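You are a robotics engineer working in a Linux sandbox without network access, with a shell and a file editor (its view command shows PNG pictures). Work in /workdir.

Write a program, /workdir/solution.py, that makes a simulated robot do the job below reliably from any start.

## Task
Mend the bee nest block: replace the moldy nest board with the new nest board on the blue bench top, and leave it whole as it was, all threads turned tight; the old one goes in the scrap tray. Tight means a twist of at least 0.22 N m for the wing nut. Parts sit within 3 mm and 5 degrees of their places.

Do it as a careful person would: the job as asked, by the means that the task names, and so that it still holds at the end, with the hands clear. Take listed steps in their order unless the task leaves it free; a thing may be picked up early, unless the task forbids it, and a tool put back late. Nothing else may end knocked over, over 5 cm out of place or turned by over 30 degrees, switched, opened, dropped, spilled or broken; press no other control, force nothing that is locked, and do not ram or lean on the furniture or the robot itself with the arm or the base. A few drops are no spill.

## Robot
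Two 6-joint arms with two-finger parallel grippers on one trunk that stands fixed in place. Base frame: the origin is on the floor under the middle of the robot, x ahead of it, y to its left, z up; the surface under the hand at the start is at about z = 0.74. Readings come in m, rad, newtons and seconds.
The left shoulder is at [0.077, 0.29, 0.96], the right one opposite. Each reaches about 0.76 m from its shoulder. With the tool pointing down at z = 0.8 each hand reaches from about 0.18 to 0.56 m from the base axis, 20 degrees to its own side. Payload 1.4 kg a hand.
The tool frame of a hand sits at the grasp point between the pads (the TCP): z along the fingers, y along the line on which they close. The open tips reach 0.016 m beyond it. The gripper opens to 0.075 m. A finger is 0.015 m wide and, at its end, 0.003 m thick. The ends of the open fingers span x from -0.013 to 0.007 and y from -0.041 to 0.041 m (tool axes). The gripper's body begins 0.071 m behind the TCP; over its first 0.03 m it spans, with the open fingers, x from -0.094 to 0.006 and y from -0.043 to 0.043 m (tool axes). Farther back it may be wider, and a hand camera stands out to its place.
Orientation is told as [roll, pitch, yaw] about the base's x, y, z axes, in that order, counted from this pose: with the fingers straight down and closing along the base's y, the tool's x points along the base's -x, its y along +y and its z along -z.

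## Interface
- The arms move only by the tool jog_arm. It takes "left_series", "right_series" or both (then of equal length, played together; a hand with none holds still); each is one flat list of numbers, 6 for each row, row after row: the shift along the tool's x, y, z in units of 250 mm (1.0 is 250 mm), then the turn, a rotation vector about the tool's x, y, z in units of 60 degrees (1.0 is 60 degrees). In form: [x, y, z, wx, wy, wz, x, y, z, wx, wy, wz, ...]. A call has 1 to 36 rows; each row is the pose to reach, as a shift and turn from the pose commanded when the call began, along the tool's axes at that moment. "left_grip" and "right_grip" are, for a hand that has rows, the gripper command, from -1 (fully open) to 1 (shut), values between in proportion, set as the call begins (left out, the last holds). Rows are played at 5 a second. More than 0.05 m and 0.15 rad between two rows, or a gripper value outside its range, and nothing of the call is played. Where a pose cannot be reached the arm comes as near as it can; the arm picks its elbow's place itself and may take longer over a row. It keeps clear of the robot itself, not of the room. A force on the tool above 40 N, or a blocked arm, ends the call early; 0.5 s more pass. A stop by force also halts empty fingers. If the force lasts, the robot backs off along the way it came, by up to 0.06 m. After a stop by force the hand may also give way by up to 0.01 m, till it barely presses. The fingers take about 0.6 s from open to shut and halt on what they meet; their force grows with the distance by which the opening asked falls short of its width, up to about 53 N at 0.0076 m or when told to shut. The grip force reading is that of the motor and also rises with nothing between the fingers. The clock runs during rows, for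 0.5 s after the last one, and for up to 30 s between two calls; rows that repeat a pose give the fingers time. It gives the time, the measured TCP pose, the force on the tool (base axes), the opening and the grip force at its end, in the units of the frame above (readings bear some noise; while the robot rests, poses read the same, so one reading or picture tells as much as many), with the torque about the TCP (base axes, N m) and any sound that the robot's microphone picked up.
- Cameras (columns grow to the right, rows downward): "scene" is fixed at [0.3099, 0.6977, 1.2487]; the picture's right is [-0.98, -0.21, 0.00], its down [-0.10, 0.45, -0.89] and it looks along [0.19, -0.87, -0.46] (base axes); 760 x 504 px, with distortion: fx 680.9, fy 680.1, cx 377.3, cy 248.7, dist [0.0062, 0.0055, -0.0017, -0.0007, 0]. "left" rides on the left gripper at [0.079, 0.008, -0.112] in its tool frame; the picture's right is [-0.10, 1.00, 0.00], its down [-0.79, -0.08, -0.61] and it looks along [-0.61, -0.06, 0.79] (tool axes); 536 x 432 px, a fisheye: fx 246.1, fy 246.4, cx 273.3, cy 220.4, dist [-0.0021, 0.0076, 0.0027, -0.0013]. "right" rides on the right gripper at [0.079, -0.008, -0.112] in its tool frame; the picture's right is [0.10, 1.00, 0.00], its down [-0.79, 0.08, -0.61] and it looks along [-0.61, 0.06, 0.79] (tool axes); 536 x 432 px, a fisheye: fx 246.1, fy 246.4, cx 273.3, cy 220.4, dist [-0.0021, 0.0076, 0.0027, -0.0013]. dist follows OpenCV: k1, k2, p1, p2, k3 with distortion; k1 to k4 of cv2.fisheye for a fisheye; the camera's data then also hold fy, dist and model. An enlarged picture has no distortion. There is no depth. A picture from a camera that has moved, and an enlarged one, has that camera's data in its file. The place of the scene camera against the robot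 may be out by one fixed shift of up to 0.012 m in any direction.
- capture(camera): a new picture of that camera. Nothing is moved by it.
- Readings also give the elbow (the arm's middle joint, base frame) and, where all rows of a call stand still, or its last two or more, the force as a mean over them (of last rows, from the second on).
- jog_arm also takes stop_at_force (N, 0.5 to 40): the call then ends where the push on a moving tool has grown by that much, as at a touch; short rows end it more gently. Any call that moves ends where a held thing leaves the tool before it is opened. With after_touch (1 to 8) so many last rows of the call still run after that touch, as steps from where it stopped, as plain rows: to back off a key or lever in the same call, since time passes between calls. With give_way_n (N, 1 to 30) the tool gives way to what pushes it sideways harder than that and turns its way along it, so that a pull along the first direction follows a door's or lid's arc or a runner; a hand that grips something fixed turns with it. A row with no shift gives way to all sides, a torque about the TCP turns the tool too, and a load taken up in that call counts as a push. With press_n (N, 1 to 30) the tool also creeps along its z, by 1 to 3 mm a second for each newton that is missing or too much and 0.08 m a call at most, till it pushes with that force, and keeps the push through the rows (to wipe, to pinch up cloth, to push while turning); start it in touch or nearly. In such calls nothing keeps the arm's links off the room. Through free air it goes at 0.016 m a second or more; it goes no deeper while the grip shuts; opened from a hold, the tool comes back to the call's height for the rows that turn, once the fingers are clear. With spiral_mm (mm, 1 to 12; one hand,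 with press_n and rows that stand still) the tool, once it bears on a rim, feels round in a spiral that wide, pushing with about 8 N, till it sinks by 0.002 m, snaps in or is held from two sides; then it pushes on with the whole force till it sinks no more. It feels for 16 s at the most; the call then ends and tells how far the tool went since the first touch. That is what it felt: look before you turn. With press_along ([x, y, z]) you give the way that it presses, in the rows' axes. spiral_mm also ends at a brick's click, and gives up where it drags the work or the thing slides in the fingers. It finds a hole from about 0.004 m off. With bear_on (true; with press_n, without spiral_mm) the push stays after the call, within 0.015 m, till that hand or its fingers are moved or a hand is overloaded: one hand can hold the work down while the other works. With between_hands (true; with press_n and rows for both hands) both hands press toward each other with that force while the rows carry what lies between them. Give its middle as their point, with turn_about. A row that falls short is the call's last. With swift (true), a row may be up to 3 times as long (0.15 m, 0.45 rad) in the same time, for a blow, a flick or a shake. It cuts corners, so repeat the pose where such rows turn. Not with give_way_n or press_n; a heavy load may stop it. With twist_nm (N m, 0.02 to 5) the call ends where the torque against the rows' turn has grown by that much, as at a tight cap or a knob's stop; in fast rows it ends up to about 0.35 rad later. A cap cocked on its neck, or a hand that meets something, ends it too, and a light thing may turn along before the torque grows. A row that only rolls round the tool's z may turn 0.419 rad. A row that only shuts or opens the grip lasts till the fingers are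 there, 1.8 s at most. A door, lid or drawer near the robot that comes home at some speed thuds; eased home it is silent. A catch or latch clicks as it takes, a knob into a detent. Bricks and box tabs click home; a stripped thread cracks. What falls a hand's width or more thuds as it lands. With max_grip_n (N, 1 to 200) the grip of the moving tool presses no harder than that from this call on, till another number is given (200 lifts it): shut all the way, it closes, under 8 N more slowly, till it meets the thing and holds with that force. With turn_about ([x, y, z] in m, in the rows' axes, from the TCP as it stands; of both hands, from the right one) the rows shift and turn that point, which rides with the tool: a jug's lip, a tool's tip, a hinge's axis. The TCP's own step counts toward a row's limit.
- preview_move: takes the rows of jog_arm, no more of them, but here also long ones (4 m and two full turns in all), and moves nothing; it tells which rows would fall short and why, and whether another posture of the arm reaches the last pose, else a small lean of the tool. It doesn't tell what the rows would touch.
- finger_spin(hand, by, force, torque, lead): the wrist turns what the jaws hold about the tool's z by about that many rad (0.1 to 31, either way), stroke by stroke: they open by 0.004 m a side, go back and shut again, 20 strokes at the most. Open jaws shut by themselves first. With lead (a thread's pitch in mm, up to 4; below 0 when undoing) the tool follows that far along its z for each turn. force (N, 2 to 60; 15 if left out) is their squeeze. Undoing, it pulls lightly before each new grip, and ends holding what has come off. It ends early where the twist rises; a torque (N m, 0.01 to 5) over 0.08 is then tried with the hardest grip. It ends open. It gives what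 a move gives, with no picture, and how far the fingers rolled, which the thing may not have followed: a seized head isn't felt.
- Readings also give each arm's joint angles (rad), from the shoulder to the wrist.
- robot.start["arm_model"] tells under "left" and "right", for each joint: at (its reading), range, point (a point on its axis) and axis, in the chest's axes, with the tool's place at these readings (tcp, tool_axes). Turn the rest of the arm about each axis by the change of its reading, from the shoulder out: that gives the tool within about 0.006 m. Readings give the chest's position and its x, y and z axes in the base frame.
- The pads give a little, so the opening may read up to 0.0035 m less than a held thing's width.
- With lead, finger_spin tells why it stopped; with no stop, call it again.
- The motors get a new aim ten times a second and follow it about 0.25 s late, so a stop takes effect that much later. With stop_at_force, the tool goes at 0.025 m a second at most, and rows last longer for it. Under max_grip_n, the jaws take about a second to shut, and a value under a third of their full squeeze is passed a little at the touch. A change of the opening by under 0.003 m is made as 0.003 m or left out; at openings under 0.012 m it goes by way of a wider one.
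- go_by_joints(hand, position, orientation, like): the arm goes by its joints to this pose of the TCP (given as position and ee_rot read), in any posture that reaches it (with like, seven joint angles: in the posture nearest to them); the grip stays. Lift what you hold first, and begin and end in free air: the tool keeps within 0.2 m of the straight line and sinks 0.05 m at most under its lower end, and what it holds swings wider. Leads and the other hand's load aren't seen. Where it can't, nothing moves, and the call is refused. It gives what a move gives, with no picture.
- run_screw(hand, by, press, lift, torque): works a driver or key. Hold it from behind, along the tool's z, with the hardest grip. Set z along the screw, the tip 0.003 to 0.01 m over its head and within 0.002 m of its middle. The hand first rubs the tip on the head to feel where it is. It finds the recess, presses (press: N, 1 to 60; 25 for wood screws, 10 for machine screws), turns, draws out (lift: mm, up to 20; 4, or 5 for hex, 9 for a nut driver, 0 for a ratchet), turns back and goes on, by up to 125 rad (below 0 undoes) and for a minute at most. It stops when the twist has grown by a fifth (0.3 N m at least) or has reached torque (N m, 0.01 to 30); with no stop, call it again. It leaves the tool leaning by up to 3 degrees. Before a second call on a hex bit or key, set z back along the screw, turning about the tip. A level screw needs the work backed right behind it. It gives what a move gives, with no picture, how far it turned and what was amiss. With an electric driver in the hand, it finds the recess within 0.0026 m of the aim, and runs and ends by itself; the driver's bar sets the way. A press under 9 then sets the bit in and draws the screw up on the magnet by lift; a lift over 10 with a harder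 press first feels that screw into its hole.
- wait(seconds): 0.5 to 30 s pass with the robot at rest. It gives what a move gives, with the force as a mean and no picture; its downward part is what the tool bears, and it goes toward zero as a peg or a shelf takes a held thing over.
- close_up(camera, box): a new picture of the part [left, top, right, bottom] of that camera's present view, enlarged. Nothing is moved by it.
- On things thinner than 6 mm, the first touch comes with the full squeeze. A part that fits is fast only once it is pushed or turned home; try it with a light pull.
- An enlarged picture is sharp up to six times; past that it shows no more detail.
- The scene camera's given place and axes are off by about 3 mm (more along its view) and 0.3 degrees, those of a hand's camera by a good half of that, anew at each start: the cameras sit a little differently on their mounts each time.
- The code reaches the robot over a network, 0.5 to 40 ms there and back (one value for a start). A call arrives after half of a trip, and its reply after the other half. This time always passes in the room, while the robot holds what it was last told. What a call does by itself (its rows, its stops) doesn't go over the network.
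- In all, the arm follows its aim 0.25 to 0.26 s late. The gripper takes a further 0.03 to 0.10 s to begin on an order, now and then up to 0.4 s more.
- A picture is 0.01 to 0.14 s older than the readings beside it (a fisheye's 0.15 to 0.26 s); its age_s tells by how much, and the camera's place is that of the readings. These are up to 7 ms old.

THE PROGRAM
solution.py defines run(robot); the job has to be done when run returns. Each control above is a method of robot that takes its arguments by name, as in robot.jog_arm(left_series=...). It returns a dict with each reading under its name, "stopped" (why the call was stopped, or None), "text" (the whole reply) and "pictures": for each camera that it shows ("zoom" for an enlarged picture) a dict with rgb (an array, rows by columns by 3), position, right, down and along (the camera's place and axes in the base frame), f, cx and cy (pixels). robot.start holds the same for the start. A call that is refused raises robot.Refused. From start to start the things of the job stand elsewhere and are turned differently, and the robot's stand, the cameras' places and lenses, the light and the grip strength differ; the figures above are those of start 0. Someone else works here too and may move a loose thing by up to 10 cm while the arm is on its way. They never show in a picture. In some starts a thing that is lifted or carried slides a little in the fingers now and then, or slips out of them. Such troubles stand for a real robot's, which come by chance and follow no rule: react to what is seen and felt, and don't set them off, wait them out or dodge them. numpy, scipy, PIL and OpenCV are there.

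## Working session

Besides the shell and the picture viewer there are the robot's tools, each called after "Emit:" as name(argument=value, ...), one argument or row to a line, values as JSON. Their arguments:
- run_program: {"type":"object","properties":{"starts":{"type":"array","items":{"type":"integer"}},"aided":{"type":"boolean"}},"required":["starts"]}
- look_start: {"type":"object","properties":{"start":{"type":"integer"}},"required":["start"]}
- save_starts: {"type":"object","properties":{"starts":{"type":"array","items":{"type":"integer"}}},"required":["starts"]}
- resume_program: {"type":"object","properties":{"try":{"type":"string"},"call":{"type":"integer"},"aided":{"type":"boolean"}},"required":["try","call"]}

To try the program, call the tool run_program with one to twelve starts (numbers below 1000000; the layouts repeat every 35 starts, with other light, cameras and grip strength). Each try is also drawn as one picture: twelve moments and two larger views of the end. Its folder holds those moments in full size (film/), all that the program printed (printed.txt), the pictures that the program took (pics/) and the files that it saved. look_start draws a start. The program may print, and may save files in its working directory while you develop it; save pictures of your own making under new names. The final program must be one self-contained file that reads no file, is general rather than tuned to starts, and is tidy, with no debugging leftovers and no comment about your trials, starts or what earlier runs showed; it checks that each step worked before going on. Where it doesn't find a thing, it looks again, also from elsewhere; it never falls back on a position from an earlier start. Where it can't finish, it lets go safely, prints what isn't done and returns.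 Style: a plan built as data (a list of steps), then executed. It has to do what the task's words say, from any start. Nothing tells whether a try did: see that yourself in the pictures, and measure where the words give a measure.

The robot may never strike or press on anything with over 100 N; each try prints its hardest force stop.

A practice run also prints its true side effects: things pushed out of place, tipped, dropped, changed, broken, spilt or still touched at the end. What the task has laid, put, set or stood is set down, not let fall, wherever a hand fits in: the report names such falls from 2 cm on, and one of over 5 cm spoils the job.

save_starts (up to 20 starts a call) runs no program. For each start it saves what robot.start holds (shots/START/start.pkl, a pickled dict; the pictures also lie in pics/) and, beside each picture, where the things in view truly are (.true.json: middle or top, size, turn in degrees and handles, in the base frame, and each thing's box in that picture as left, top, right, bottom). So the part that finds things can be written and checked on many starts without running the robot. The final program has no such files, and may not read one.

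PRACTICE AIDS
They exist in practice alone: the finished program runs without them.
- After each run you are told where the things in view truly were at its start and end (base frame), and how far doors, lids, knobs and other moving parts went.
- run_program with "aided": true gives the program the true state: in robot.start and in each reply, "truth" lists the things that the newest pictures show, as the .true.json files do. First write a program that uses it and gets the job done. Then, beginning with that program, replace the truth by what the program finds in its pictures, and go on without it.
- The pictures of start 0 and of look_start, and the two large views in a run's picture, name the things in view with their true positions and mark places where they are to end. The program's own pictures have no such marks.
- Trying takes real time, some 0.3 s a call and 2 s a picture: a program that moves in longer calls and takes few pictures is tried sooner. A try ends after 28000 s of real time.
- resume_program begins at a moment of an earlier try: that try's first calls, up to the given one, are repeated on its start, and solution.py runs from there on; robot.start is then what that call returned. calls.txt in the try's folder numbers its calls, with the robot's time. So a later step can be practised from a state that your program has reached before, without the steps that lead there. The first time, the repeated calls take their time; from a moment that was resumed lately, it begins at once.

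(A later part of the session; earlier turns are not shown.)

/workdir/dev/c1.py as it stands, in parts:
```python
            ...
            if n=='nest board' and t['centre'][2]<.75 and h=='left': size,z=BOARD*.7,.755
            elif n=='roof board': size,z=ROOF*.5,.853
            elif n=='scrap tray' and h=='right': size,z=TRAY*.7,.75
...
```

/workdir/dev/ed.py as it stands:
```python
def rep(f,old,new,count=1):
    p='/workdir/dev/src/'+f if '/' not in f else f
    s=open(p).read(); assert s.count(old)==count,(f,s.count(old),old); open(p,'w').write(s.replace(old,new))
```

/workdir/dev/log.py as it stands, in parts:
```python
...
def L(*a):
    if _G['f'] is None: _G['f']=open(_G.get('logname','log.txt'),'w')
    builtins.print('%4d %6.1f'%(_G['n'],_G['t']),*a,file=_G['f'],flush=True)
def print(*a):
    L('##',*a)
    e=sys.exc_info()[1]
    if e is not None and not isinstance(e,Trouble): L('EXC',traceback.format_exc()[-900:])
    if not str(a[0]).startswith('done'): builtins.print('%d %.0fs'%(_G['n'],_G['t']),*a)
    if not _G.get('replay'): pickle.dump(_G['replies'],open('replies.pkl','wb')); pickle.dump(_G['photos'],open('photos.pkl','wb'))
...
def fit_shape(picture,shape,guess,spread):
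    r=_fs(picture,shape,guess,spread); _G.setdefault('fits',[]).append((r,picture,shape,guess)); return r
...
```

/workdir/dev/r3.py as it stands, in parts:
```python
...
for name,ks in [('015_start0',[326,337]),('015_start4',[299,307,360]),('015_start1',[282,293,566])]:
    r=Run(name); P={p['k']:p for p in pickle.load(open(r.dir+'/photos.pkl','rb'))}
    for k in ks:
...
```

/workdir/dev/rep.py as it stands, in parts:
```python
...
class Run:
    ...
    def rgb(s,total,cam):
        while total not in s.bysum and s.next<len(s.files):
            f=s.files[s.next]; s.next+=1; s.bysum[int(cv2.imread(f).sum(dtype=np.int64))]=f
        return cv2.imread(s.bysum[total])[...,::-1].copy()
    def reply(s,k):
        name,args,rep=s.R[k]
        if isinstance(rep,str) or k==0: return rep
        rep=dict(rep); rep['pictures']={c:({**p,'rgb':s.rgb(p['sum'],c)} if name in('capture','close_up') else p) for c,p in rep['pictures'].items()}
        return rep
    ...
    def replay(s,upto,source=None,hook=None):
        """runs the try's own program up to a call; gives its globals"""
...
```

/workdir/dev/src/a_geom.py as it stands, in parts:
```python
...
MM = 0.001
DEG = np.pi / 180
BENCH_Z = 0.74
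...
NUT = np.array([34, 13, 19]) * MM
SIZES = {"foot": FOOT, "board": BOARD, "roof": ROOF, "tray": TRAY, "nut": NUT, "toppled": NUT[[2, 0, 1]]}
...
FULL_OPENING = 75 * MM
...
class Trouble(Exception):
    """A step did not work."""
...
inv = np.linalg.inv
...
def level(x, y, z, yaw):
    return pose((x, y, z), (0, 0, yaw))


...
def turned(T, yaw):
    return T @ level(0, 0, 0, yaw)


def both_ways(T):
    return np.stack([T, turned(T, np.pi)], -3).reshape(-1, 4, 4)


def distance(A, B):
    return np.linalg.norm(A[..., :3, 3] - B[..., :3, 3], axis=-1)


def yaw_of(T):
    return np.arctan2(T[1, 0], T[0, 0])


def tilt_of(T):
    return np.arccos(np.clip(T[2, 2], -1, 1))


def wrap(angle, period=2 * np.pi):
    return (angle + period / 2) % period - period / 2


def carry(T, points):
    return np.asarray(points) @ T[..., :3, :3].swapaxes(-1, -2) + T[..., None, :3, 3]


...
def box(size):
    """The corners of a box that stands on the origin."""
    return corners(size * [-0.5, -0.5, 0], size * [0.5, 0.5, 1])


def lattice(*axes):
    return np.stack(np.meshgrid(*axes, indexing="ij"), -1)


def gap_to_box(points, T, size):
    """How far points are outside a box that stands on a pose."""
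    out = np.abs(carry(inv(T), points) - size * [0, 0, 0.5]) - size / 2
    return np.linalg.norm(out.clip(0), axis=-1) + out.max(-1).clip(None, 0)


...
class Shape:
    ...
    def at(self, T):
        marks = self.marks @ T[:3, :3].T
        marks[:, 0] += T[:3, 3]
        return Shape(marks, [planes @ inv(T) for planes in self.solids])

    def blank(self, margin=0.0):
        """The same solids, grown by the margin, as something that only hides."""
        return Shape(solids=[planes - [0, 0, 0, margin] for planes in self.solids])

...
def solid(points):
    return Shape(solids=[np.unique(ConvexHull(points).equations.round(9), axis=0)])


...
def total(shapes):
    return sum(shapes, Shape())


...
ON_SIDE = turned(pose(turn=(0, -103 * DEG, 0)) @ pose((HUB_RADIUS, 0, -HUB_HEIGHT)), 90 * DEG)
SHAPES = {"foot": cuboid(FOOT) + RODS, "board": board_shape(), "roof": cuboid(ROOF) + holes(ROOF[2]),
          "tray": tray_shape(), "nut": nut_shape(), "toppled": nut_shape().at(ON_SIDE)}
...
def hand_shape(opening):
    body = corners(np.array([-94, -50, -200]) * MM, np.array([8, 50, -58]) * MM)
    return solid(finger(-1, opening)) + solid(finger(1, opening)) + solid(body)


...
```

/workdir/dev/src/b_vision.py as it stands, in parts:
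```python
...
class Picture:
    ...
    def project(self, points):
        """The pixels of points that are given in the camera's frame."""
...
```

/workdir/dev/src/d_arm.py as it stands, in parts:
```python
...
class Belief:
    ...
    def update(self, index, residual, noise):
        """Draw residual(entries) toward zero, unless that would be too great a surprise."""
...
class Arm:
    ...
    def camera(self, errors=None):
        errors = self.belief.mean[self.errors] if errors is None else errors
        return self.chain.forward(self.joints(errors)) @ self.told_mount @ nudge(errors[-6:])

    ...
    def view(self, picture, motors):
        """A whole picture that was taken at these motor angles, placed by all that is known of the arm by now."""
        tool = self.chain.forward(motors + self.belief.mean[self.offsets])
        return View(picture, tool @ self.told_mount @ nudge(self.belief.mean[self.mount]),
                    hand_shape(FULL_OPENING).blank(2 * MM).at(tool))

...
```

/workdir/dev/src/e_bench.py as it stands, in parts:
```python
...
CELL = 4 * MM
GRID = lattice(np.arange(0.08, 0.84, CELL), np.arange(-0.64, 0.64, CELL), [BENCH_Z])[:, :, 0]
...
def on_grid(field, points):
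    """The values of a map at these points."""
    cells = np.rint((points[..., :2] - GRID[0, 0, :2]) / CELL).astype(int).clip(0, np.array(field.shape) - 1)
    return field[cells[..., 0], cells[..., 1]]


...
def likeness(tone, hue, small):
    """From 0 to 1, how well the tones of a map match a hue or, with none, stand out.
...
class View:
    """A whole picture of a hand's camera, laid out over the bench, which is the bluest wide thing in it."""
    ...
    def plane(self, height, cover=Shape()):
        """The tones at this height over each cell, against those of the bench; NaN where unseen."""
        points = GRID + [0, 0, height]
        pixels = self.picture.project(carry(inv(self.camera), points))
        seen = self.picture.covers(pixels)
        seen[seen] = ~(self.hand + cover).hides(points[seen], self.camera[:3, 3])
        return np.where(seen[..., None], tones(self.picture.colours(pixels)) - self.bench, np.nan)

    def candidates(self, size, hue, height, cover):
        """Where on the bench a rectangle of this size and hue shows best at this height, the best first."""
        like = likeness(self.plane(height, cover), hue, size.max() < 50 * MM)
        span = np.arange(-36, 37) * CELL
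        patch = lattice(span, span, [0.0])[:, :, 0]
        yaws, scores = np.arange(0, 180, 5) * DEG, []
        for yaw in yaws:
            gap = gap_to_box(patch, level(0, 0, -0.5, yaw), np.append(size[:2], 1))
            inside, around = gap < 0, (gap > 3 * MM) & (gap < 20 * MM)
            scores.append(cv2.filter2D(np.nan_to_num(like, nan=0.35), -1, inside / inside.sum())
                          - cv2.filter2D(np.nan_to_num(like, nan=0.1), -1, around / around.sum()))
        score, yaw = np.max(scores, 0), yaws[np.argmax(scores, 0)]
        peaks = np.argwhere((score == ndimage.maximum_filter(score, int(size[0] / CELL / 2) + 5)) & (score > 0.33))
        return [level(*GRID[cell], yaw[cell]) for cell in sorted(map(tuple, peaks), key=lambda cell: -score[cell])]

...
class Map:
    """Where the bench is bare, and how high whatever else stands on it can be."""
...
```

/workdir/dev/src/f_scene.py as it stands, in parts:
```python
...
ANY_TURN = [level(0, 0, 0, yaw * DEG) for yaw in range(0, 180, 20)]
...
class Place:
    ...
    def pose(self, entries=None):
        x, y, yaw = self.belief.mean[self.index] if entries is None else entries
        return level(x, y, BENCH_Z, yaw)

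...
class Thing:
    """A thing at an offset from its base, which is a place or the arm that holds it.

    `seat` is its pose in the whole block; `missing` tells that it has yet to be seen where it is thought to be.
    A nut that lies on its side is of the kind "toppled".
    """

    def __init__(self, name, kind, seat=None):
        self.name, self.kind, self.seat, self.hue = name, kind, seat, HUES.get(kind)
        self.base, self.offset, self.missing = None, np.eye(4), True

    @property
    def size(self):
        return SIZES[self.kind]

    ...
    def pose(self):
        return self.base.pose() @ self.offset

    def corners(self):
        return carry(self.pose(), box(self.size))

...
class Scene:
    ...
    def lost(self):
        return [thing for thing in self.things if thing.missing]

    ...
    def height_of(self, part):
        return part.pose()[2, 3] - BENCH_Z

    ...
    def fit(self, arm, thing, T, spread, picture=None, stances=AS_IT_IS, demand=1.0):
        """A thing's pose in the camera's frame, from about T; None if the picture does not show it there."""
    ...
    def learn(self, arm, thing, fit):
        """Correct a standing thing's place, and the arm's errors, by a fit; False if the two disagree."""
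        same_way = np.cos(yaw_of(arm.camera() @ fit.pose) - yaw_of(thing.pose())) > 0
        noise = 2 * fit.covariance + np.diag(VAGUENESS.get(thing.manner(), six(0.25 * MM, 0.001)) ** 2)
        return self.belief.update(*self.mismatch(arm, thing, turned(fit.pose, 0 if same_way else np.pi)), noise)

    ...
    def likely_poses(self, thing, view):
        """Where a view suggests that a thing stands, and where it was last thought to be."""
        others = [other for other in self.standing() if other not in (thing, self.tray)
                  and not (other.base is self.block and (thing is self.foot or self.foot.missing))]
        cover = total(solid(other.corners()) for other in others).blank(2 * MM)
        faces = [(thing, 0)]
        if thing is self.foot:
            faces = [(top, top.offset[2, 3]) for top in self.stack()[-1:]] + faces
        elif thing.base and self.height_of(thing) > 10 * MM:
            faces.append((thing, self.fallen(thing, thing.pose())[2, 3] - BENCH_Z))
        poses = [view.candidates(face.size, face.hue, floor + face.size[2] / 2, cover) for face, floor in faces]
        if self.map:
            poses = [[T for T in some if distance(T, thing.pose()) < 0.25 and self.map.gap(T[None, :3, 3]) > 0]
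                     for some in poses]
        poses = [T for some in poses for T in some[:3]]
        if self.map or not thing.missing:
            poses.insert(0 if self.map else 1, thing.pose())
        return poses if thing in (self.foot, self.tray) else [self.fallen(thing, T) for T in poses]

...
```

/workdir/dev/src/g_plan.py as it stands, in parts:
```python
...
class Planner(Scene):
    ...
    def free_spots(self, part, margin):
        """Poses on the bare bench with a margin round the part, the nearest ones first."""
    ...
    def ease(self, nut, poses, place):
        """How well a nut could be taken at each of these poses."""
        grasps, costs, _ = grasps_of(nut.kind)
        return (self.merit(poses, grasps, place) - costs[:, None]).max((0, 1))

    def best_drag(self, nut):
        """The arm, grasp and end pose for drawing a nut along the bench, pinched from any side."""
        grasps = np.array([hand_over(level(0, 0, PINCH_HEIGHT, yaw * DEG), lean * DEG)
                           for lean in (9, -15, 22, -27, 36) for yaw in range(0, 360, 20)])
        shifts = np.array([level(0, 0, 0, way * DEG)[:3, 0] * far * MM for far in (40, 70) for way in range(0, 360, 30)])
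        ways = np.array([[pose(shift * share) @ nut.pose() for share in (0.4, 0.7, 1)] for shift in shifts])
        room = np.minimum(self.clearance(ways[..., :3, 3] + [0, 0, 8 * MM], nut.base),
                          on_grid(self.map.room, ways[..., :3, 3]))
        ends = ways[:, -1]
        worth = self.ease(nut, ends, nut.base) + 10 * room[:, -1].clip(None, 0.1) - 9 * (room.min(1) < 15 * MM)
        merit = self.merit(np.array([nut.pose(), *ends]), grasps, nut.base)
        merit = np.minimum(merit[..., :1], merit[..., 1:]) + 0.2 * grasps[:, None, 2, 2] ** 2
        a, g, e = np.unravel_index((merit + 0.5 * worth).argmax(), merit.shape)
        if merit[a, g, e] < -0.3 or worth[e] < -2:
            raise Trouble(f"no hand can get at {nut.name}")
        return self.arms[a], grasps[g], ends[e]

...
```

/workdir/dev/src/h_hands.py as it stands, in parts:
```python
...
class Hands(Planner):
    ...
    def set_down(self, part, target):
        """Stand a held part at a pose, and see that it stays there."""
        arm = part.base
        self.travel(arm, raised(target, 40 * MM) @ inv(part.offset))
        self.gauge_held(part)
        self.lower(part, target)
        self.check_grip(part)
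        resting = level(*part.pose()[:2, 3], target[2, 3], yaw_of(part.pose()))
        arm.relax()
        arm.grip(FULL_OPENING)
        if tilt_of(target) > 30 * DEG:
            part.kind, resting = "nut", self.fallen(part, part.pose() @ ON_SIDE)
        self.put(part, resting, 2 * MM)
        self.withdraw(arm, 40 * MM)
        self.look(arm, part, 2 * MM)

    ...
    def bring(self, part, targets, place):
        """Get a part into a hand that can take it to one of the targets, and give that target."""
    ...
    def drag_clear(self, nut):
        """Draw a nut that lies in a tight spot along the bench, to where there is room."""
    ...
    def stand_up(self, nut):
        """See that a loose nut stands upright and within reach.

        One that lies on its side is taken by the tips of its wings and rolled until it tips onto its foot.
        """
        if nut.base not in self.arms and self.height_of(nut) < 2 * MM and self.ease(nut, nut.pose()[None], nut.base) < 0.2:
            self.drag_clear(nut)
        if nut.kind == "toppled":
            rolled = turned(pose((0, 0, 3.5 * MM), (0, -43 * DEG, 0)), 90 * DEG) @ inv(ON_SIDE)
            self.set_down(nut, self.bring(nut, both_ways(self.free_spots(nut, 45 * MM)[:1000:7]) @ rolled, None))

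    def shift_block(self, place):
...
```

View /workdir/dev/v.png

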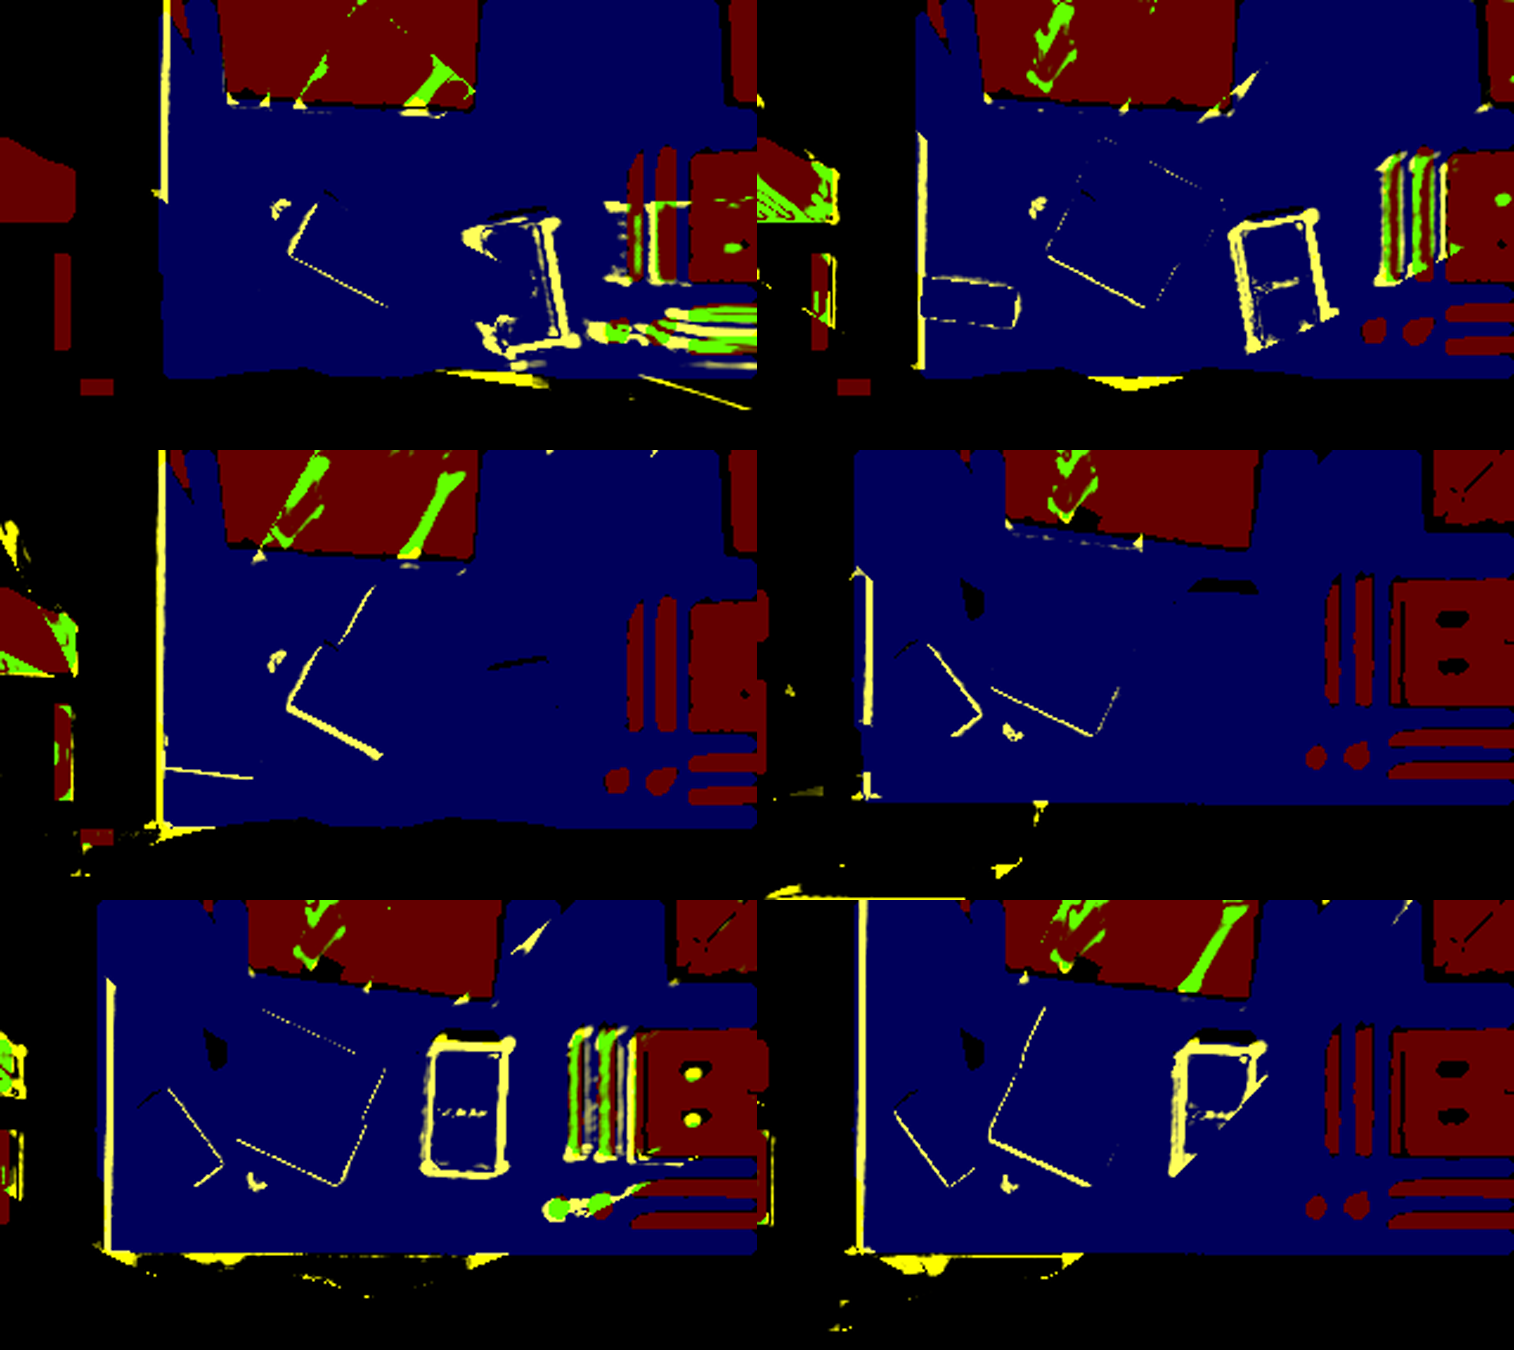

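```bash
cd /workdir/runs && awk '$1>=143 && $1<=158' 021_start38/log.txt | cut -c1-170; awk '$1>=312 && $1<=345' 021_start38/log.txt | cut -c1-170 | grep -v block; grep -h "fit wing nut 1~" -A1 02[01]_*/log.txt 019_*/log.txt | grep -B1 "learn.*tilt \(90\|117\)" | grep -v "^--" | paste - - | sed -e 's/.* q \([0-9.]*\) n \([0-9]*\) d \[\([^]]*\)\] sd \[\([^]]*\)\].*TRUE d\[\([^]]*\)\].*tilt \([0-9]*\).*/\6 \1 \3 \4 \5/' | awk '$9<1 && $10<1 {print $1, $7}' | sort -n -k1 -k2 | awk '{a[$1]=a[$1]" "int($2)} END{for(k in a) print k, a[k]}'
```

```text
 143  250.1  lose wing nut 1 (340.3 220.0 780.4 | 60.2 t0.1) -> (340.3 220.0 740.0 | 60.2 t0.0) 
 144  253.6     line l go [  0.    0.  119.4] err [-1.   0.2 -1.1  0.9  2.7 -0.6]
 147  254.6    fit the block l q 0.73 n 419 d [-0.2  2.2 -1.6  2.5 -3.6 18.5] sd [0.1 0.2 0.3 1.8 1.4 1.5] 
 147  254.6    learn s 3 (443.9 133.8 740.0 | 64.9 t0.0) TRUE d[ 2.1  4.2 -0.5] yaw 1 tilt 0 
 147  254.6  spot? the block left True (443.9 133.8 740.0 | 64.9 t0.0) TRUE d[ 2.1  4.2 -0.5] yaw 1 tilt 0
 148  254.6    fit wing nut 1 l q 0.18 n 158 d [ -3.6 -17.1   1.9  -4.1 -12.4 -73. ] sd [ 1.   0.3  3.  14.1 15.5  9.8] FAILED
 149  254.6    fit wing nut 1~ l q 0.20 n 159 d [  13.2   -7.5    2.8   83.9 -105.6 -253.1] sd [ 0.7  0.3  2.7 48.3 43.9 20.1] FAILED
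 150  254.6    fit wing nut 1 l q 0.21 n 157 d [  4.6   3.5   0.4  -5.   -6.6 -85.1] sd [ 0.4  2.2  1.8 17.5 17.1 31. ] FAILED
 151  254.6    fit wing nut 1~ l q 0.37 n 44 d [ -4.1   6.1  -3.1 718.5 211.4  52.2] sd [ 1.8  7.7  0.6 24.6 31.1 94.4] FAILED
 152  254.6    fit wing nut 1 l q 0.17 n 154 d [ -0.4   0.5  -0.2   0.1  -1.9 224.7] sd [ 1.4  3.2  3.  17.6 15.2 26.5] FAILED
 153  254.6    fit wing nut 1~ l q 0.39 n 97 d [  -2.5   -4.6   -3.4 -704.3  239.5 -201.9] sd [ 0.6  7.4  0.5  9.9 16.3 34.2] FAILED
 154  254.6    fit wing nut 1 l q 0.21 n 158 d [  5.    1.8  -1.2  -7.5  -7.1 208.2] sd [ 1.1  0.3  2.9 12.4 14.2  7.4] FAILED
 155  254.6    fit wing nut 1~ l q 0.31 n 159 d [   6.3   -7.1    3.7 -211.7  -84.9  109.7] sd [ 0.6  0.3  2.6 49.6 10.9 14.8] FAILED
 155  254.6  spot? wing nut 1 left False  
 156  264.4   travel l (295.5 171.8 1001.4 | -179.9 t163.3) err [-1.   1.8 -0.1 -1.8  5.4  1.6]
 158  264.4    fit the block l q 0.79 n 424 d [-0.3 -0.8  0.6 -2.9  6.1  4. ] sd [0.1 0.1 0.2 1.3 1.3 1.3] 
 158  264.4    learn s 5 (444.0 134.7 740.0 | 65.0 t0.0) TRUE d[ 2.   3.3 -0.5] yaw 1 tilt 0 
 158  264.4  spot? the block left True (444.0 134.7 740.0 | 65.0 t0.0) TRUE d[ 2.   3.3 -0.5] yaw 1 tilt 0
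 312  448.9     grip 75 -> 75.1 F 0.0 moved [-1.5  0.4 -0.2  0.6  6.4 -0.8]
 313  453.2     line l go [  0.    0.  161.4] err [ 0.2  0.9  0.3  0.5 -3.6 -0.1]
 316  454.1    learn s 3 (444.1 134.7 740.0 | 65.1 t0.0) TRUE d[ 1.9  3.3 -0.5] yaw 1 tilt 0 
 317  454.1    fit wing nut 1 l q 0.19 n 149 d [   2.     3.2   -0.4    0.8   -9.2 -355. ] sd [ 1.8  0.2  2.2 14.2 12.3  8.3] FAILED
 318  454.1    fit wing nut 1~ l q 0.25 n 107 d [   6.9    3.1    1.3  114.    35.6 -101.7] sd [ 0.6  1.7  2.9 26.9 35.7 19.1] FAILED
 319  454.1    fit wing nut 1 l q 0.16 n 137 d [   2.2    2.7   -0.4    5.     5.5 -413.6] sd [ 4.1  1.8  2.6 16.4 14.1 17.2] FAILED
 320  454.1    fit wing nut 1~ l q 0.29 n 102 d [ -0.5   2.4  -0.1 -20.3 252.8 -56.4] sd [ 2.4  2.3  3.  26.9 42.  21.1] FAILED
 321  454.1    fit wing nut 1 l q 0.18 n 153 d [ -12.5   -3.5   -0.     4.4   -3.3 -382. ] sd [ 1.4  1.6  3.1 17.5 16.8 16.6] FAILED
 322  454.1    fit wing nut 1~ l q 0.27 n 151 d [   4.4    1.7   -0.4 -450.2  -53.   168.1] sd [ 0.6  0.6  2.6 78.  23.8 20.5] FAILED
 323  454.1    fit wing nut 1 l q 0.15 n 79 d [ -1.1  -1.6  -0.6  -0.3  -1.5 346.5] sd [ 2.1  3.2  2.9 19.1 19.3 32.2] FAILED
 324  454.1    fit wing nut 1~ l q 0.30 n 35 d [  -4.3    0.3    0.6  398.1 -259.8  167.3] sd [ 2.3  2.4  3.5 90.1 83.1 73. ] FAILED
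 324  454.1  spot? wing nut 1 left False  
 325  465.1   travel l (297.1 172.0 1001.0 | 179.8 t163.3) err [ 0.6  2.  -0.4 -1.1  5.  -3. ]
 327  465.1    learn s 4 (444.3 135.4 740.0 | 65.1 t0.0) TRUE d[ 1.7  2.6 -0.5] yaw 1 tilt 0 
 328  465.1    fit wing nut 1 l q 0.26 n 155 d [   1.7    3.4   -0.8    6.3   -2.7 -111.4] sd [ 0.2  1.1  2.7 16.1 16.7 15.9] FAILED
 329  465.1    fit wing nut 1~ l q 0.27 n 107 d [  2.    1.6  -0.8 340.9 -57.   14.5] sd [ 1.7  1.4  3.1 37.6 43.4 19.2] FAILED
 330  465.1    fit wing nut 1 l q 0.16 n 151 d [ -5.7   5.    0.7   8.6  -4.1 206.6] sd [ 2.7  0.3  3.5 17.7 18.8  9. ] FAILED
 331  465.1    fit wing nut 1~ l q 0.20 n 98 d [   6.8   13.4    3.1   10.6 -105.    22.9] sd [ 1.3  2.8  3.7 34.  82.7 26. ] FAILED
 332  465.1    fit wing nut 1 l q 0.17 n 157 d [  -5.    -4.7    1.    -0.5   -2.  -156.5] sd [ 0.7  0.4  3.  12.9 18.2  7.3] FAILED
 333  465.1    fit wing nut 1~ l q 0.25 n 110 d [ -9.2  -2.7   0.4 132.7  41.  -78.7] sd [ 0.7  1.   2.8 40.  47.5 13.5] FAILED
 334  465.1    fit wing nut 1 l q 0.15 n 157 d [  -1.2    4.     0.9    2.7    1.4 -354.7] sd [ 1.1  0.5  3.1 11.3 17.8  5.7] FAILED
 335  465.1    fit wing nut 1~ l q 0.23 n 116 d [  -9.    -2.2   -3.1  204.7 -322.3  117.7] sd [ 0.6  0.7  3.1 60.8 65.9 17.5] FAILED
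 335  465.1  spot? wing nut 1 left False  
 336  475.7   travel l (265.9 337.2 1003.2 | -160.1 t162.5) err [-0.8 -1.6  1.7  5.3 -7.2 -1.2]
 338  475.7    learn s 11 (444.0 135.8 740.0 | 65.2 t0.0) TRUE d[ 2.   2.2 -0.5] yaw 1 tilt 0 
 339  475.7    fit wing nut 1 l q 0.25 n 154 d [  1.5   2.4  -1.2  -0.6  -4.8 -58.9] sd [ 1.3  1.4  3.3 17.9 16.3 18.4] FAILED
 340  475.7    fit wing nut 1~ l q 0.38 n 107 d [  8.7  -5.7  -2.1 344.1  43.2 332.6] sd [ 1.6  0.9  2.8 31.  28.5 20.2] FAILED
 341  475.7    fit wing nut 1 l q 0.17 n 158 d [ -5.2   5.4   0.6   8.3  -1.8 285. ] sd [ 0.5  0.3  2.4 14.8 17.9  9. ] FAILED
 342  475.7    fit wing nut 1~ l q 0.25 n 118 d [  1.7 -15.    2.3 -98.1 -68.5 269.1] sd [ 0.6  0.4  2.3 55.4 53.  19.1] FAILED
 343  475.7    fit wing nut 1 l q 0.16 n 148 d [  -2.2   -6.    -0.1    5.3   -0.5 -238.6] sd [ 2.1  0.7  3.4 16.7 19.  10.6] FAILED
 344  475.7    fit wing nut 1~ l q 0.20 n 96 d [   2.1    5.8    5.   258.7 -908.5  305.1] sd [ 4.4  2.7  2.5 26.2 33.  50.5] FAILED
 345  475.7    fit wing nut 1 l q 0.13 n 157 d [  -5.7   -5.6   -0.3    7.2   -1.2 -146.3] sd [ 0.9  0.5  3.1 15.1 18.5  8.6] FAILED
90  -169 -157 -91 -86 -69 -50 -48 -46 -46 -42 -34 -33 -10 -6 4 11 65 86 98 105 109 114 126 131 146 158 160 163 174 180 182 191 191 194 194 195 199 200 202 205 205 207 207 207 208 208 208 209 210 211 212 213 213 214 215 215 216 217 218 220 220 220 221 221 222 222 223 224 225 225 226 226 226 227 227 227 227 228 228 229 229 230 230 231 231 231 233 233 233 233 233 234 234 234 234 235 235 236 237 238 238 239 239 241 241 242 243 246 247 248 248 252 281 300 718
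117  -367 -343 -292 -281 -265 -263 -262 -260 -260 -260 -259 -259 -259 -259 -259 -258 -258 -258 -258 -257 -255 -255 -253 -253 -252 -251 -251 -250 -250 -249 -249 -248 -248 -247 -247 -246 -246 -246 -246 -245 -245 -245 -245 -245 -245 -243 -243 -242 -241 -241 -240 -240 -240 -240 -240 -239 -239 -239 -239 -238 -238 -238 -238 -238 -238 -237 -237 -236 -236 -236 -236 -236 -236 -235 -234 -234 -234 -234 -233 -233 -232 -232 -232 -232 -232 -232 -231 -231 -230 -230 -230 -230 -229 -229 -229 -228 -228 -227 -227 -225 -225 -224 -222 -222 -221 -220 -214 -212 -208 -138 -101 581 654
```

```bash
cd /workdir/dev && cat > n1.py <<'E'
# builds a test set of lost-nut pictures
from rep import *
out=[]
for d in sorted(glob.glob('/workdir/runs/02[01]_*')+glob.glob('/workdir/runs/019_*')):
    r=Run(os.path.basename(d)); P=pickle.load(open(r.dir+'/photos.pkl','rb'))
    k0=[int(l.split()[0]) for l in open(r.dir+'/log.txt') if '## done: find the things' in l][0]
    G=r.replay(k0+1); M=G['_G']['job'].map; M={'bare':M.bare,'room':M.room,'gaps':M.gaps.astype('f4')}
    last=None; items=[]
    for p in P:
        if 'wing nut 1' in p['things']:
            last=p['things']['wing nut 1'][1]; continue
        if 'the block' not in p['things']: continue
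        tr=r.R[p['k']][2].get('truth') or []
        nut=[t for t in tr if t['name']=='wing nut' and 'centre' in t and t['centre'][2]<.76]
        roof=[t for t in tr if t['name']=='roof board' and 'centre' in t]
        if not nut or not roof: continue
        off=np.array(roof[0]['centre'])[:2]-p['things']['the block'][1][:2,3]
        items.append(dict(p=p,rep=r.reply(p['k']),true=np.array(nut[0]['centre'])[:2]-off,yaw=nut[0]['yaw'],tilt=nut[0]['tilt'],last=last))
    seen={}; keep=[]
    for it in items:
        key=(it['p']['whole'],tuple((it['true']*100).round()),tuple((it['p']['camera'][:3,3]*30).round()))
        if not it['p']['whole']:
            pic=Picture(list(it['rep']['pictures'].values())[0]); u=pic.project(carry(inv(it['p']['camera']),[(*it['true'],.746)]))[0]
            if np.abs(u/np.array(pic.rgb.shape[1::-1])-.5).max()>.2 or pic.focal[0]<700: continue
        if key not in seen: seen[key]=1; keep.append(it)
    print(d,len(items),len(keep),sum(i['p']['whole'] for i in keep),flush=True)
    out.append(dict(name=os.path.basename(d),map=M,items=keep))
pickle.dump(out,open('/tmp/lost.pkl','wb'))
E
timeout 570 python3 n1.py 2>&1 | tail -20
```

```text
/workdir/runs/019_start0 18 4 2
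/workdir/runs/019_start1 10 2 1
/workdir/runs/019_start11 10 2 1
/workdir/runs/019_start14 106 26 13
/workdir/runs/019_start4 16 3 2
/workdir/runs/019_start7 68 13 7
/workdir/runs/020_start0 10 2 1
/workdir/runs/020_start1 118 25 13
/workdir/runs/020_start11 26 6 3
/workdir/runs/020_start14 10 2 1
/workdir/runs/020_start4 16 4 2
/workdir/runs/020_start7 10 2 1
/workdir/runs/021_start36 30 10 5
/workdir/runs/021_start38 232 24 19
/workdir/runs/021_start42 175 31 20
/workdir/runs/021_start46 336 26 15
/workdir/runs/021_start52 215 34 21
/workdir/runs/021_start54 170 37 21
```

```bash
cd /workdir/dev && cat > n2.py <<'E'
from lib import *
D=pickle.load(open('/tmp/lost.pkl','rb'))
def cands(like,size,w,thr):
    span = np.arange(-12, 13) * CELL
    patch = lattice(span, span, [0.0])[:, :, 0]
    yaws, scores = np.arange(0, 180, 5) * DEG, []
    for yaw in yaws:
        gap = gap_to_box(patch, level(0, 0, -0.5, yaw), np.append(size[:2], 1))
        inside, around = gap < 0, (gap > 3 * MM) & (gap < 20 * MM)
        scores.append(cv2.filter2D(np.nan_to_num(like, nan=0.35), -1, inside / inside.sum())
                      - cv2.filter2D(np.nan_to_num(like*w, nan=0.1), -1, around / around.sum()))
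    score, yaw = np.max(scores, 0), yaws[np.argmax(scores, 0)]
    peaks = np.argwhere((score == ndimage.maximum_filter(score, int(size[0] / CELL / 2) + 5)) & (score > thr))
    return [(score[cell],level(*GRID[cell], yaw[cell])) for cell in sorted(map(tuple, peaks), key=lambda cell: -score[cell])]
res={}; L=[]
for run in D:
    M=Map.__new__(Map); M.__dict__.update(run['map'])
    for it in run['items']:
        p=it['p']
        if not p['whole']: continue
        pic=Picture(list(it['rep']['pictures'].values())[0]); v=View(pic,p['camera'],hand_shape(FULL_OPENING).blank(2*MM).at(p['tool']))
        cover=total(solid(carry(T,box(SIZES[k]))) for n,(k,T,_,_) in p['things'].items() if k!='tray').blank(2*MM)
        like=likeness(v.plane(6*MM,cover),None,True); t=np.append(it['true'],BENCH_Z)
        if np.isnan(on_grid(like,t+corners((-.008,-.008,0),(.008,.008,1e-6)))).any(): continue
        L.append((run['name'],p['k'],like,t,M,it))
print(len(L))
for w,thr,kd in ((1,.33,0),(3,.2,0),(5,.15,0),(3,.2,1),(5,.1,1),(3,.2,2)):
    ranks=[];errs=[]
    for name,k,like,t,M,it in L:
        c=[(s-kd*distance(T,it['last']),T) for s,T in cands(like,NUT,w,thr) if M.gap(T[None,:3,3])>0 and on_grid(M.room,T[:3,3])>4*MM]
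        c.sort(key=lambda x:-x[0]); r=[i for i,(s,T) in enumerate(c) if np.linalg.norm(T[:3,3]-t)<15*MM]
        ranks.append(r[0] if r else 99)
        if r: errs.append(np.linalg.norm(c[r[0]][1][:3,3]-t))
    print(w,thr,kd,np.bincount(np.minimum(ranks,4)),'none',ranks.count(99),'err',np.percentile(errs,[50,90])*1e3)
E
python3 n2.py
```

```text
136
1 0.33 0 [29  7  4  8 88] none 1 err [4.03 8.19]
3 0.2 0 [94 24  8  1  9] none 0 err [3.95 8.17]
5 0.15 0 [117  12   3   1   3] none 1 err [3.9  8.04]
3 0.2 1 [130   4   0   1   1] none 0 err [3.95 8.17]
5 0.1 1 [132   3   0   0   1] none 1 err [3.9  8.04]
3 0.2 2 [128   7   0   1] none 0 err [3.95 8.17]
```

```bash
cd /workdir/dev && cat > n3.py <<'E'
from lib import *
import sys
D=pickle.load(open('/tmp/lost.pkl','rb')); rng=np.random.default_rng(0)
I=[(r['name'],it) for r in D for it in r['items'] if not it['p']['whole']]
I=[x for x in I if x[1]['tilt'] in (90,117)][int(sys.argv[1])::4][:22]
REST=[pose(turn=(0,a*DEG,0)) for a in (13,-14)]
def go(pic,cam,T,stances,spread):
    f=[fit_shape(pic,SHAPES['toppled'],inv(cam)@G,spread) for G in T@np.array(stances)]
    return max(filter(None,f),key=lambda f:f.quality,default=None)
A=both_ways(np.array(ANY_TURN))
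V={'old':(A,np.array([4, 4, 2, 150, 250, 150]) * MM),
   'rests':([a@r for a in A for r in REST],np.array([5, 5, 2, 20, 20, 150]) * MM),
   'flat':(A,np.array([5, 5, 2, 20, 100, 150]) * MM),
   'grid':([level(x*MM,y*MM,0,0)@a for a in A for x,y in ((4,0),(-2,3.5),(-2,-3.5))],np.array([3, 3, 2, 20, 100, 150]) * MM)}
tt={k:0 for k in V}
for name,it in I:
    pic=Picture(list(it['rep']['pictures'].values())[0]); cam=it['p']['camera']; T=level(*(it['true']+rng.normal(size=2)*3*MM),BENCH_Z,rng.uniform(0,6)); o='%s %4d tilt %3d d %.0f'%(name[4:],it['p']['k'],it['tilt'],distance(cam,T)*1e3)
    for k,(st,sp) in V.items():
        t=time.time(); f=go(pic,cam,T,st,sp); tt[k]+=time.time()-t; F=cam@f.pose
        o+=' | %.2f y%4.0f t%4.0f'%(f.quality,wrap(yaw_of(F)-(it['yaw']+90)*DEG,np.pi)/DEG,tilt_of(F@ON_SIDE)/DEG)
    print(o,flush=True)
print({k:round(v/len(I),1) for k,v in tt.items()})
E
export OMP_NUM_THREADS=1 OPENBLAS_NUM_THREADS=1; (timeout 550 python3 n3.py 0 > /tmp/a.txt &); timeout 550 python3 n3.py 2 > /tmp/b.txt; sleep 15; cat /tmp/a.txt /tmp/b.txt
```

```text
start0  144 tilt 117 d 297 | 0.71 y  -0 t 117 | 0.71 y  -0 t 117 | 0.71 y  -0 t 117 | 0.71 y  -0 t 117
start14  173 tilt  90 d 293 | 0.66 y  -4 t  91 | 0.66 y  -4 t  91 | 0.65 y  -4 t  91 | 0.64 y  -4 t  91
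start14  348 tilt  90 d 291 | 0.65 y   2 t  91 | 0.66 y   2 t  91 | 0.66 y   2 t  91 | 0.66 y   2 t  91
start4  137 tilt  90 d 296 | 0.48 y   4 t  89 | 0.42 y   2 t  90 | 0.28 y   3 t  97 | 0.34 y   3 t  97
start7  205 tilt 117 d 316 | 0.55 y   0 t 118 | 0.55 y   0 t 118 | 0.56 y   0 t 118 | 0.56 y   0 t 118
start1  149 tilt  90 d 297 | 0.65 y   3 t  89 | 0.65 y   2 t  89 | 0.65 y   3 t  89 | 0.64 y   2 t  89
start1  261 tilt  90 d 491 | 0.45 y   3 t  90 | 0.32 y   8 t  90 | 0.34 y   2 t 101 | 0.35 y   5 t 103
start1  366 tilt 117 d 491 | 0.49 y   3 t 114 | 0.49 y  -0 t 117 | 0.50 y   3 t 114 | 0.49 y   3 t 114
start14  172 tilt  90 d 294 | 0.82 y  -4 t  91 | 0.73 y  -3 t  91 | 0.70 y  -2 t  92 | 0.71 y  -3 t  91
start38  148 tilt  90 d 298 | 0.81 y  -4 t  90 | 0.66 y  -2 t  92 | 0.61 y  -2 t  94 | 0.63 y  -2 t  93
start42  135 tilt  90 d 301 | 0.80 y  -2 t  91 | 0.76 y  -2 t  92 | 0.72 y  -2 t  92 | 0.72 y  -2 t  92
start42  244 tilt 117 d 315 | 0.68 y  -0 t 117 | 0.67 y  -0 t 117 | 0.67 y  -0 t 117 | 0.67 y  -0 t 117
start42  398 tilt  90 d 286 | 0.53 y   5 t  91 | 0.51 y   5 t  91 | 0.32 y   6 t  87 | 0.26 y -62 t 125
start46  151 tilt  90 d 460 | 0.60 y  -3 t  90 | 0.47 y  -1 t  90 | 0.50 y   0 t  97 | 0.51 y   0 t  98
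start52  166 tilt 117 d 420 | 0.48 y  10 t 106 | 0.58 y  -0 t 117 | 0.43 y   1 t 102 | 0.57 y   0 t 117
start52  372 tilt 117 d 307 | 0.65 y   0 t 117 | 0.65 y  -0 t 117 | 0.65 y   0 t 117 | 0.65 y   0 t 117
start52  495 tilt 117 d 385 | 0.58 y   1 t 118 | 0.58 y   1 t 117 | 0.58 y   1 t 117 | 0.58 y   1 t 117
start54  156 tilt  90 d 370 | 0.68 y  -3 t  89 | 0.68 y  -1 t  90 | 0.49 y   4 t 102 | 0.68 y  -1 t  89
start54  255 tilt 117 d 314 | 0.68 y   1 t 118 | 0.67 y   1 t 117 | 0.68 y   0 t 117 | 0.68 y   0 t 117
start54  433 tilt 117 d 283 | 0.76 y   0 t 117 | 0.76 y   0 t 117 | 0.76 y   0 t 117 | 0.76 y   0 t 117
start54  547 tilt 117 d 196 | 0.58 y   0 t 116 | 0.58 y   0 t 116 | 0.58 y   0 t 116 | 0.58 y   0 t 116
{'old': 0.9, 'rests': 1.8, 'flat': 0.9, 'grid': 2.5}
start1  146 tilt 117 d 254 | 0.53 y  -0 t 117 | 0.54 y   0 t 117 | 0.54 y  -0 t 117 | 0.54 y   0 t 117
start14  195 tilt  90 d 421 | 0.68 y  -4 t  89 | 0.67 y  -3 t  90 | 0.64 y  -2 t  89 | 0.65 y  -2 t  89
start14  401 tilt  90 d 415 | 0.71 y  -3 t  95 | 0.62 y  -1 t  94 | 0.52 y  -1 t  96 | 0.58 y  -1 t  94
start7  145 tilt 117 d 443 | 0.67 y   1 t 118 | 0.68 y   1 t 117 | 0.67 y   1 t 117 | 0.67 y   1 t 117
start7  301 tilt  90 d 382 | 0.77 y  -3 t  90 | 0.72 y  -3 t  92 | 0.67 y  -2 t  93 | 0.71 y  -2 t  92
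start1  239 tilt  90 d 296 | 0.54 y   2 t  89 | 0.32 y  -1 t  91 | 0.45 y   1 t  91 | 0.48 y   2 t  91
start1  344 tilt 117 d 298 | 0.63 y  -1 t 118 | 0.62 y  -1 t 117 | 0.62 y  -1 t 117 | 0.62 y  -1 t 117
start11  156 tilt  90 d 461 | 0.66 y  -4 t  90 | 0.58 y  -2 t  91 | 0.47 y   5 t 103 | 0.53 y   1 t  97
start4  152 tilt 117 d 405 | 0.63 y  -0 t 117 | 0.63 y  -0 t 117 | 0.63 y  -0 t 117 | 0.63 y  -0 t 117
start38  170 tilt  90 d 413 | 0.67 y  -4 t  90 | 0.62 y  -6 t  92 | 0.56 y  -6 t  93 | 0.57 y  -6 t  93
start42  183 tilt  90 d 454 | 0.64 y   3 t  89 | 0.64 y   3 t  90 | 0.57 y   1 t  89 | 0.64 y   3 t  89
start42  330 tilt 117 d 271 | 0.73 y   1 t 117 | 0.72 y   2 t 117 | 0.72 y   2 t 117 | 0.73 y   1 t 117
start42  449 tilt  90 d 509 | 0.61 y   5 t  90 | 0.44 y   1 t  92 | 0.45 y   0 t  98 | 0.47 y   3 t  92
start52  144 tilt 117 d 295 | 0.56 y   1 t 117 | 0.56 y   1 t 117 | 0.56 y   0 t 117 | 0.56 y   1 t 117
start52  248 tilt  90 d 308 | 0.81 y  -2 t  91 | 0.80 y  -2 t  91 | 0.78 y  -2 t  91 | 0.78 y  -2 t  91
start52  437 tilt 117 d 313 | 0.48 y   1 t 117 | 0.48 y   1 t 117 | 0.48 y   1 t 117 | 0.48 y   1 t 117
start52  592 tilt  90 d 373 | 0.65 y  -2 t  91 | 0.67 y  -0 t  90 | 0.61 y   7 t 113 | 0.63 y   6 t 112
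start54  215 tilt  90 d 502 | 0.62 y  -3 t  91 | 0.57 y  -5 t  92 | 0.48 y  -6 t  92 | 0.47 y  -6 t  92
start54  342 tilt 117 d 317 | 0.69 y  -0 t 117 | 0.69 y  -0 t 117 | 0.69 y  -0 t 117 | 0.69 y  -0 t 117
start54  460 tilt 117 d 254 | 0.87 y   1 t 118 | 0.84 y   1 t 116 | 0.83 y   0 t 116 | 0.87 y   1 t 118
start54  567 tilt 117 d 533 | 0.61 y  -0 t 116 | 0.61 y  -0 t 116 | 0.61 y  -0 t 116 | 0.62 y  -0 t 116
{'old': 0.9, 'rests': 1.8, 'flat': 0.9, 'grid': 2.3}
```

```bash
cd /workdir/dev && cp -r src src_bak4 && python3 - <<'E'
from ed import rep
rep('e_bench.py','''    def candidates(self, size, hue, height, cover):
        """Where on the bench a rectangle of this size and hue shows best at this height, the best first."""
        like = likeness(self.plane(height, cover), hue, size.max() < 50 * MM)
''','''    def candidates(self, size, hue, height, cover, near=None):
        """Where a rectangle of this size and hue shows at this height, the best and nearest to a pose first."""
        small = size.max() < 50 * MM
        like = likeness(self.plane(height, cover), hue, small)
''')
rep('e_bench.py','''                          - cv2.filter2D(np.nan_to_num(like, nan=0.1), -1, around / around.sum()))
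        score, yaw = np.max(scores, 0), yaws[np.argmax(scores, 0)]
        peaks = np.argwhere((score == ndimage.maximum_filter(score, int(size[0] / CELL / 2) + 5)) & (score > 0.33))
''','''                          - cv2.filter2D(np.nan_to_num(like * (4 if small else 1), nan=0.1), -1, around / around.sum()))
        score, yaw = np.max(scores, 0), yaws[np.argmax(scores, 0)]
        highest = ndimage.maximum_filter(score, int(size[0] / CELL / 2) + 5)
        peaks = np.argwhere((score == highest) & (score > (0.15 if small else 0.33)))
        if near is not None:
            score -= np.linalg.norm(GRID - near[:3, 3], axis=2)
''')
rep('f_scene.py','''        poses = [view.candidates(face.size, face.hue, floor + face.size[2] / 2, cover) for face, floor in faces]
''','''        near = thing.pose() if self.map else None
        poses = [view.candidates(face.size, face.hue, floor + face.size[2] / 2, cover, near) for face, floor in faces]
''')
rep('f_scene.py','''if distance(T, thing.pose()) < 0.25 and self.map.gap''','''if distance(T, near) < 0.25 and self.map.gap''')
rep('f_scene.py','''        same_way = np.cos(yaw_of(arm.camera() @ fit.pose) - yaw_of(thing.pose())) > 0
''','''        thing.seen = arm.camera() @ fit.pose
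        same_way = np.cos(yaw_of(thing.seen) - yaw_of(thing.pose())) > 0
''')
rep('f_scene.py','''    `seat` is its pose in the whole block; `missing` tells that it has yet to be seen where it is thought to be.
    A nut that lies on its side is of the kind "toppled".
''','''    `seat` is its pose in the whole block and `seen` the pose in which it showed last; `missing` tells that it
    has yet to be seen where it is thought to be. A nut that lies on its side is of the kind "toppled".
''')
rep('f_scene.py','''        self.base, self.offset, self.missing = None, np.eye(4), True
''','''        self.base, self.offset, self.missing, self.seen = None, np.eye(4), True, None
''')
rep('g_plan.py','for lean in (9, -15, 22, -27, 36) for','for lean in (9, -15, 22) for')
rep('h_hands.py','if tilt_of(target) > 30 * DEG:','if tilt_of(target) > 45 * DEG:')
rep('h_hands.py','''        One that lies on its side is taken by the tips of its wings and rolled until it tips onto its foot.
        """
        if nut.base not in self.arms and self.height_of(nut) < 2 * MM and self.ease(nut, nut.pose()[None], nut.base) < 0.2:
            self.drag_clear(nut)
        if nut.kind == "toppled":
            rolled = turned(pose((0, 0, 3.5 * MM), (0, -43 * DEG, 0)), 90 * DEG) @ inv(ON_SIDE)
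            self.set_down(nut, self.bring(nut, both_ways(self.free_spots(nut, 45 * MM)[:1000:7]) @ rolled, None))
''','''        A toppled one is taken by the tips of its wings and rolled: from its wings onto its hub, and from
        there until it tips onto its foot.
        """
        on_bench = nut.base not in self.arms and self.height_of(nut) < 2 * MM
        if on_bench and self.ease(nut, nut.pose()[None], nut.base) < 0.2:
            self.drag_clear(nut)
        onto_hub = pose(turn=(0, 28 * DEG, 0))
        onto_foot = turned(pose((0, 0, 3.5 * MM), (0, -43 * DEG, 0)), 90 * DEG) @ inv(ON_SIDE)
        for _ in range(3):
            if nut.kind == "nut":
                return
            spots = both_ways(self.free_spots(nut, 45 * MM)[:1000:7])
            spot = self.bring(nut, spots @ onto_foot, None) @ inv(onto_foot)
            on_wings = tilt_of(nut.seen @ ON_SIDE) > tilt_of(ON_SIDE) + 6 * DEG
            self.set_down(nut, spot @ (onto_hub if on_wings else onto_foot))
        raise Trouble(f"{nut.name} does not stand up")
''')
E
cat > n2.py <<'E'
from lib import *
D=pickle.load(open('/tmp/lost.pkl','rb')); ranks=[]
for run in D:
    M=Map.__new__(Map); M.__dict__.update(run['map'])
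    for it in run['items']:
        p=it['p']
        if not p['whole']: continue
        pic=Picture(list(it['rep']['pictures'].values())[0]); v=View(pic,p['camera'],hand_shape(FULL_OPENING).blank(2*MM).at(p['tool']))
        cover=total(solid(carry(T,box(SIZES[k]))) for n,(k,T,_,_) in p['things'].items() if k!='tray').blank(2*MM)
        t=np.append(it['true'],BENCH_Z)
        if np.isnan(on_grid(v.plane(6*MM,cover)[...,0],t+corners((-.008,-.008,0),(.008,.008,1e-6)))).any(): continue
        c=[T for T in v.candidates(NUT,None,6*MM,cover,it['last']) if M.gap(T[None,:3,3])>0]
        r=[i for i,T in enumerate(c) if np.linalg.norm(T[:3,3]-t)<15*MM]; ranks.append(r[0] if r else 99)
print(np.bincount(np.minimum(ranks,4)))
E
python3 n2.py; python3 mk.py log.py x5.py
```

```text
[129   4   0   0   3]
2149 lines
```

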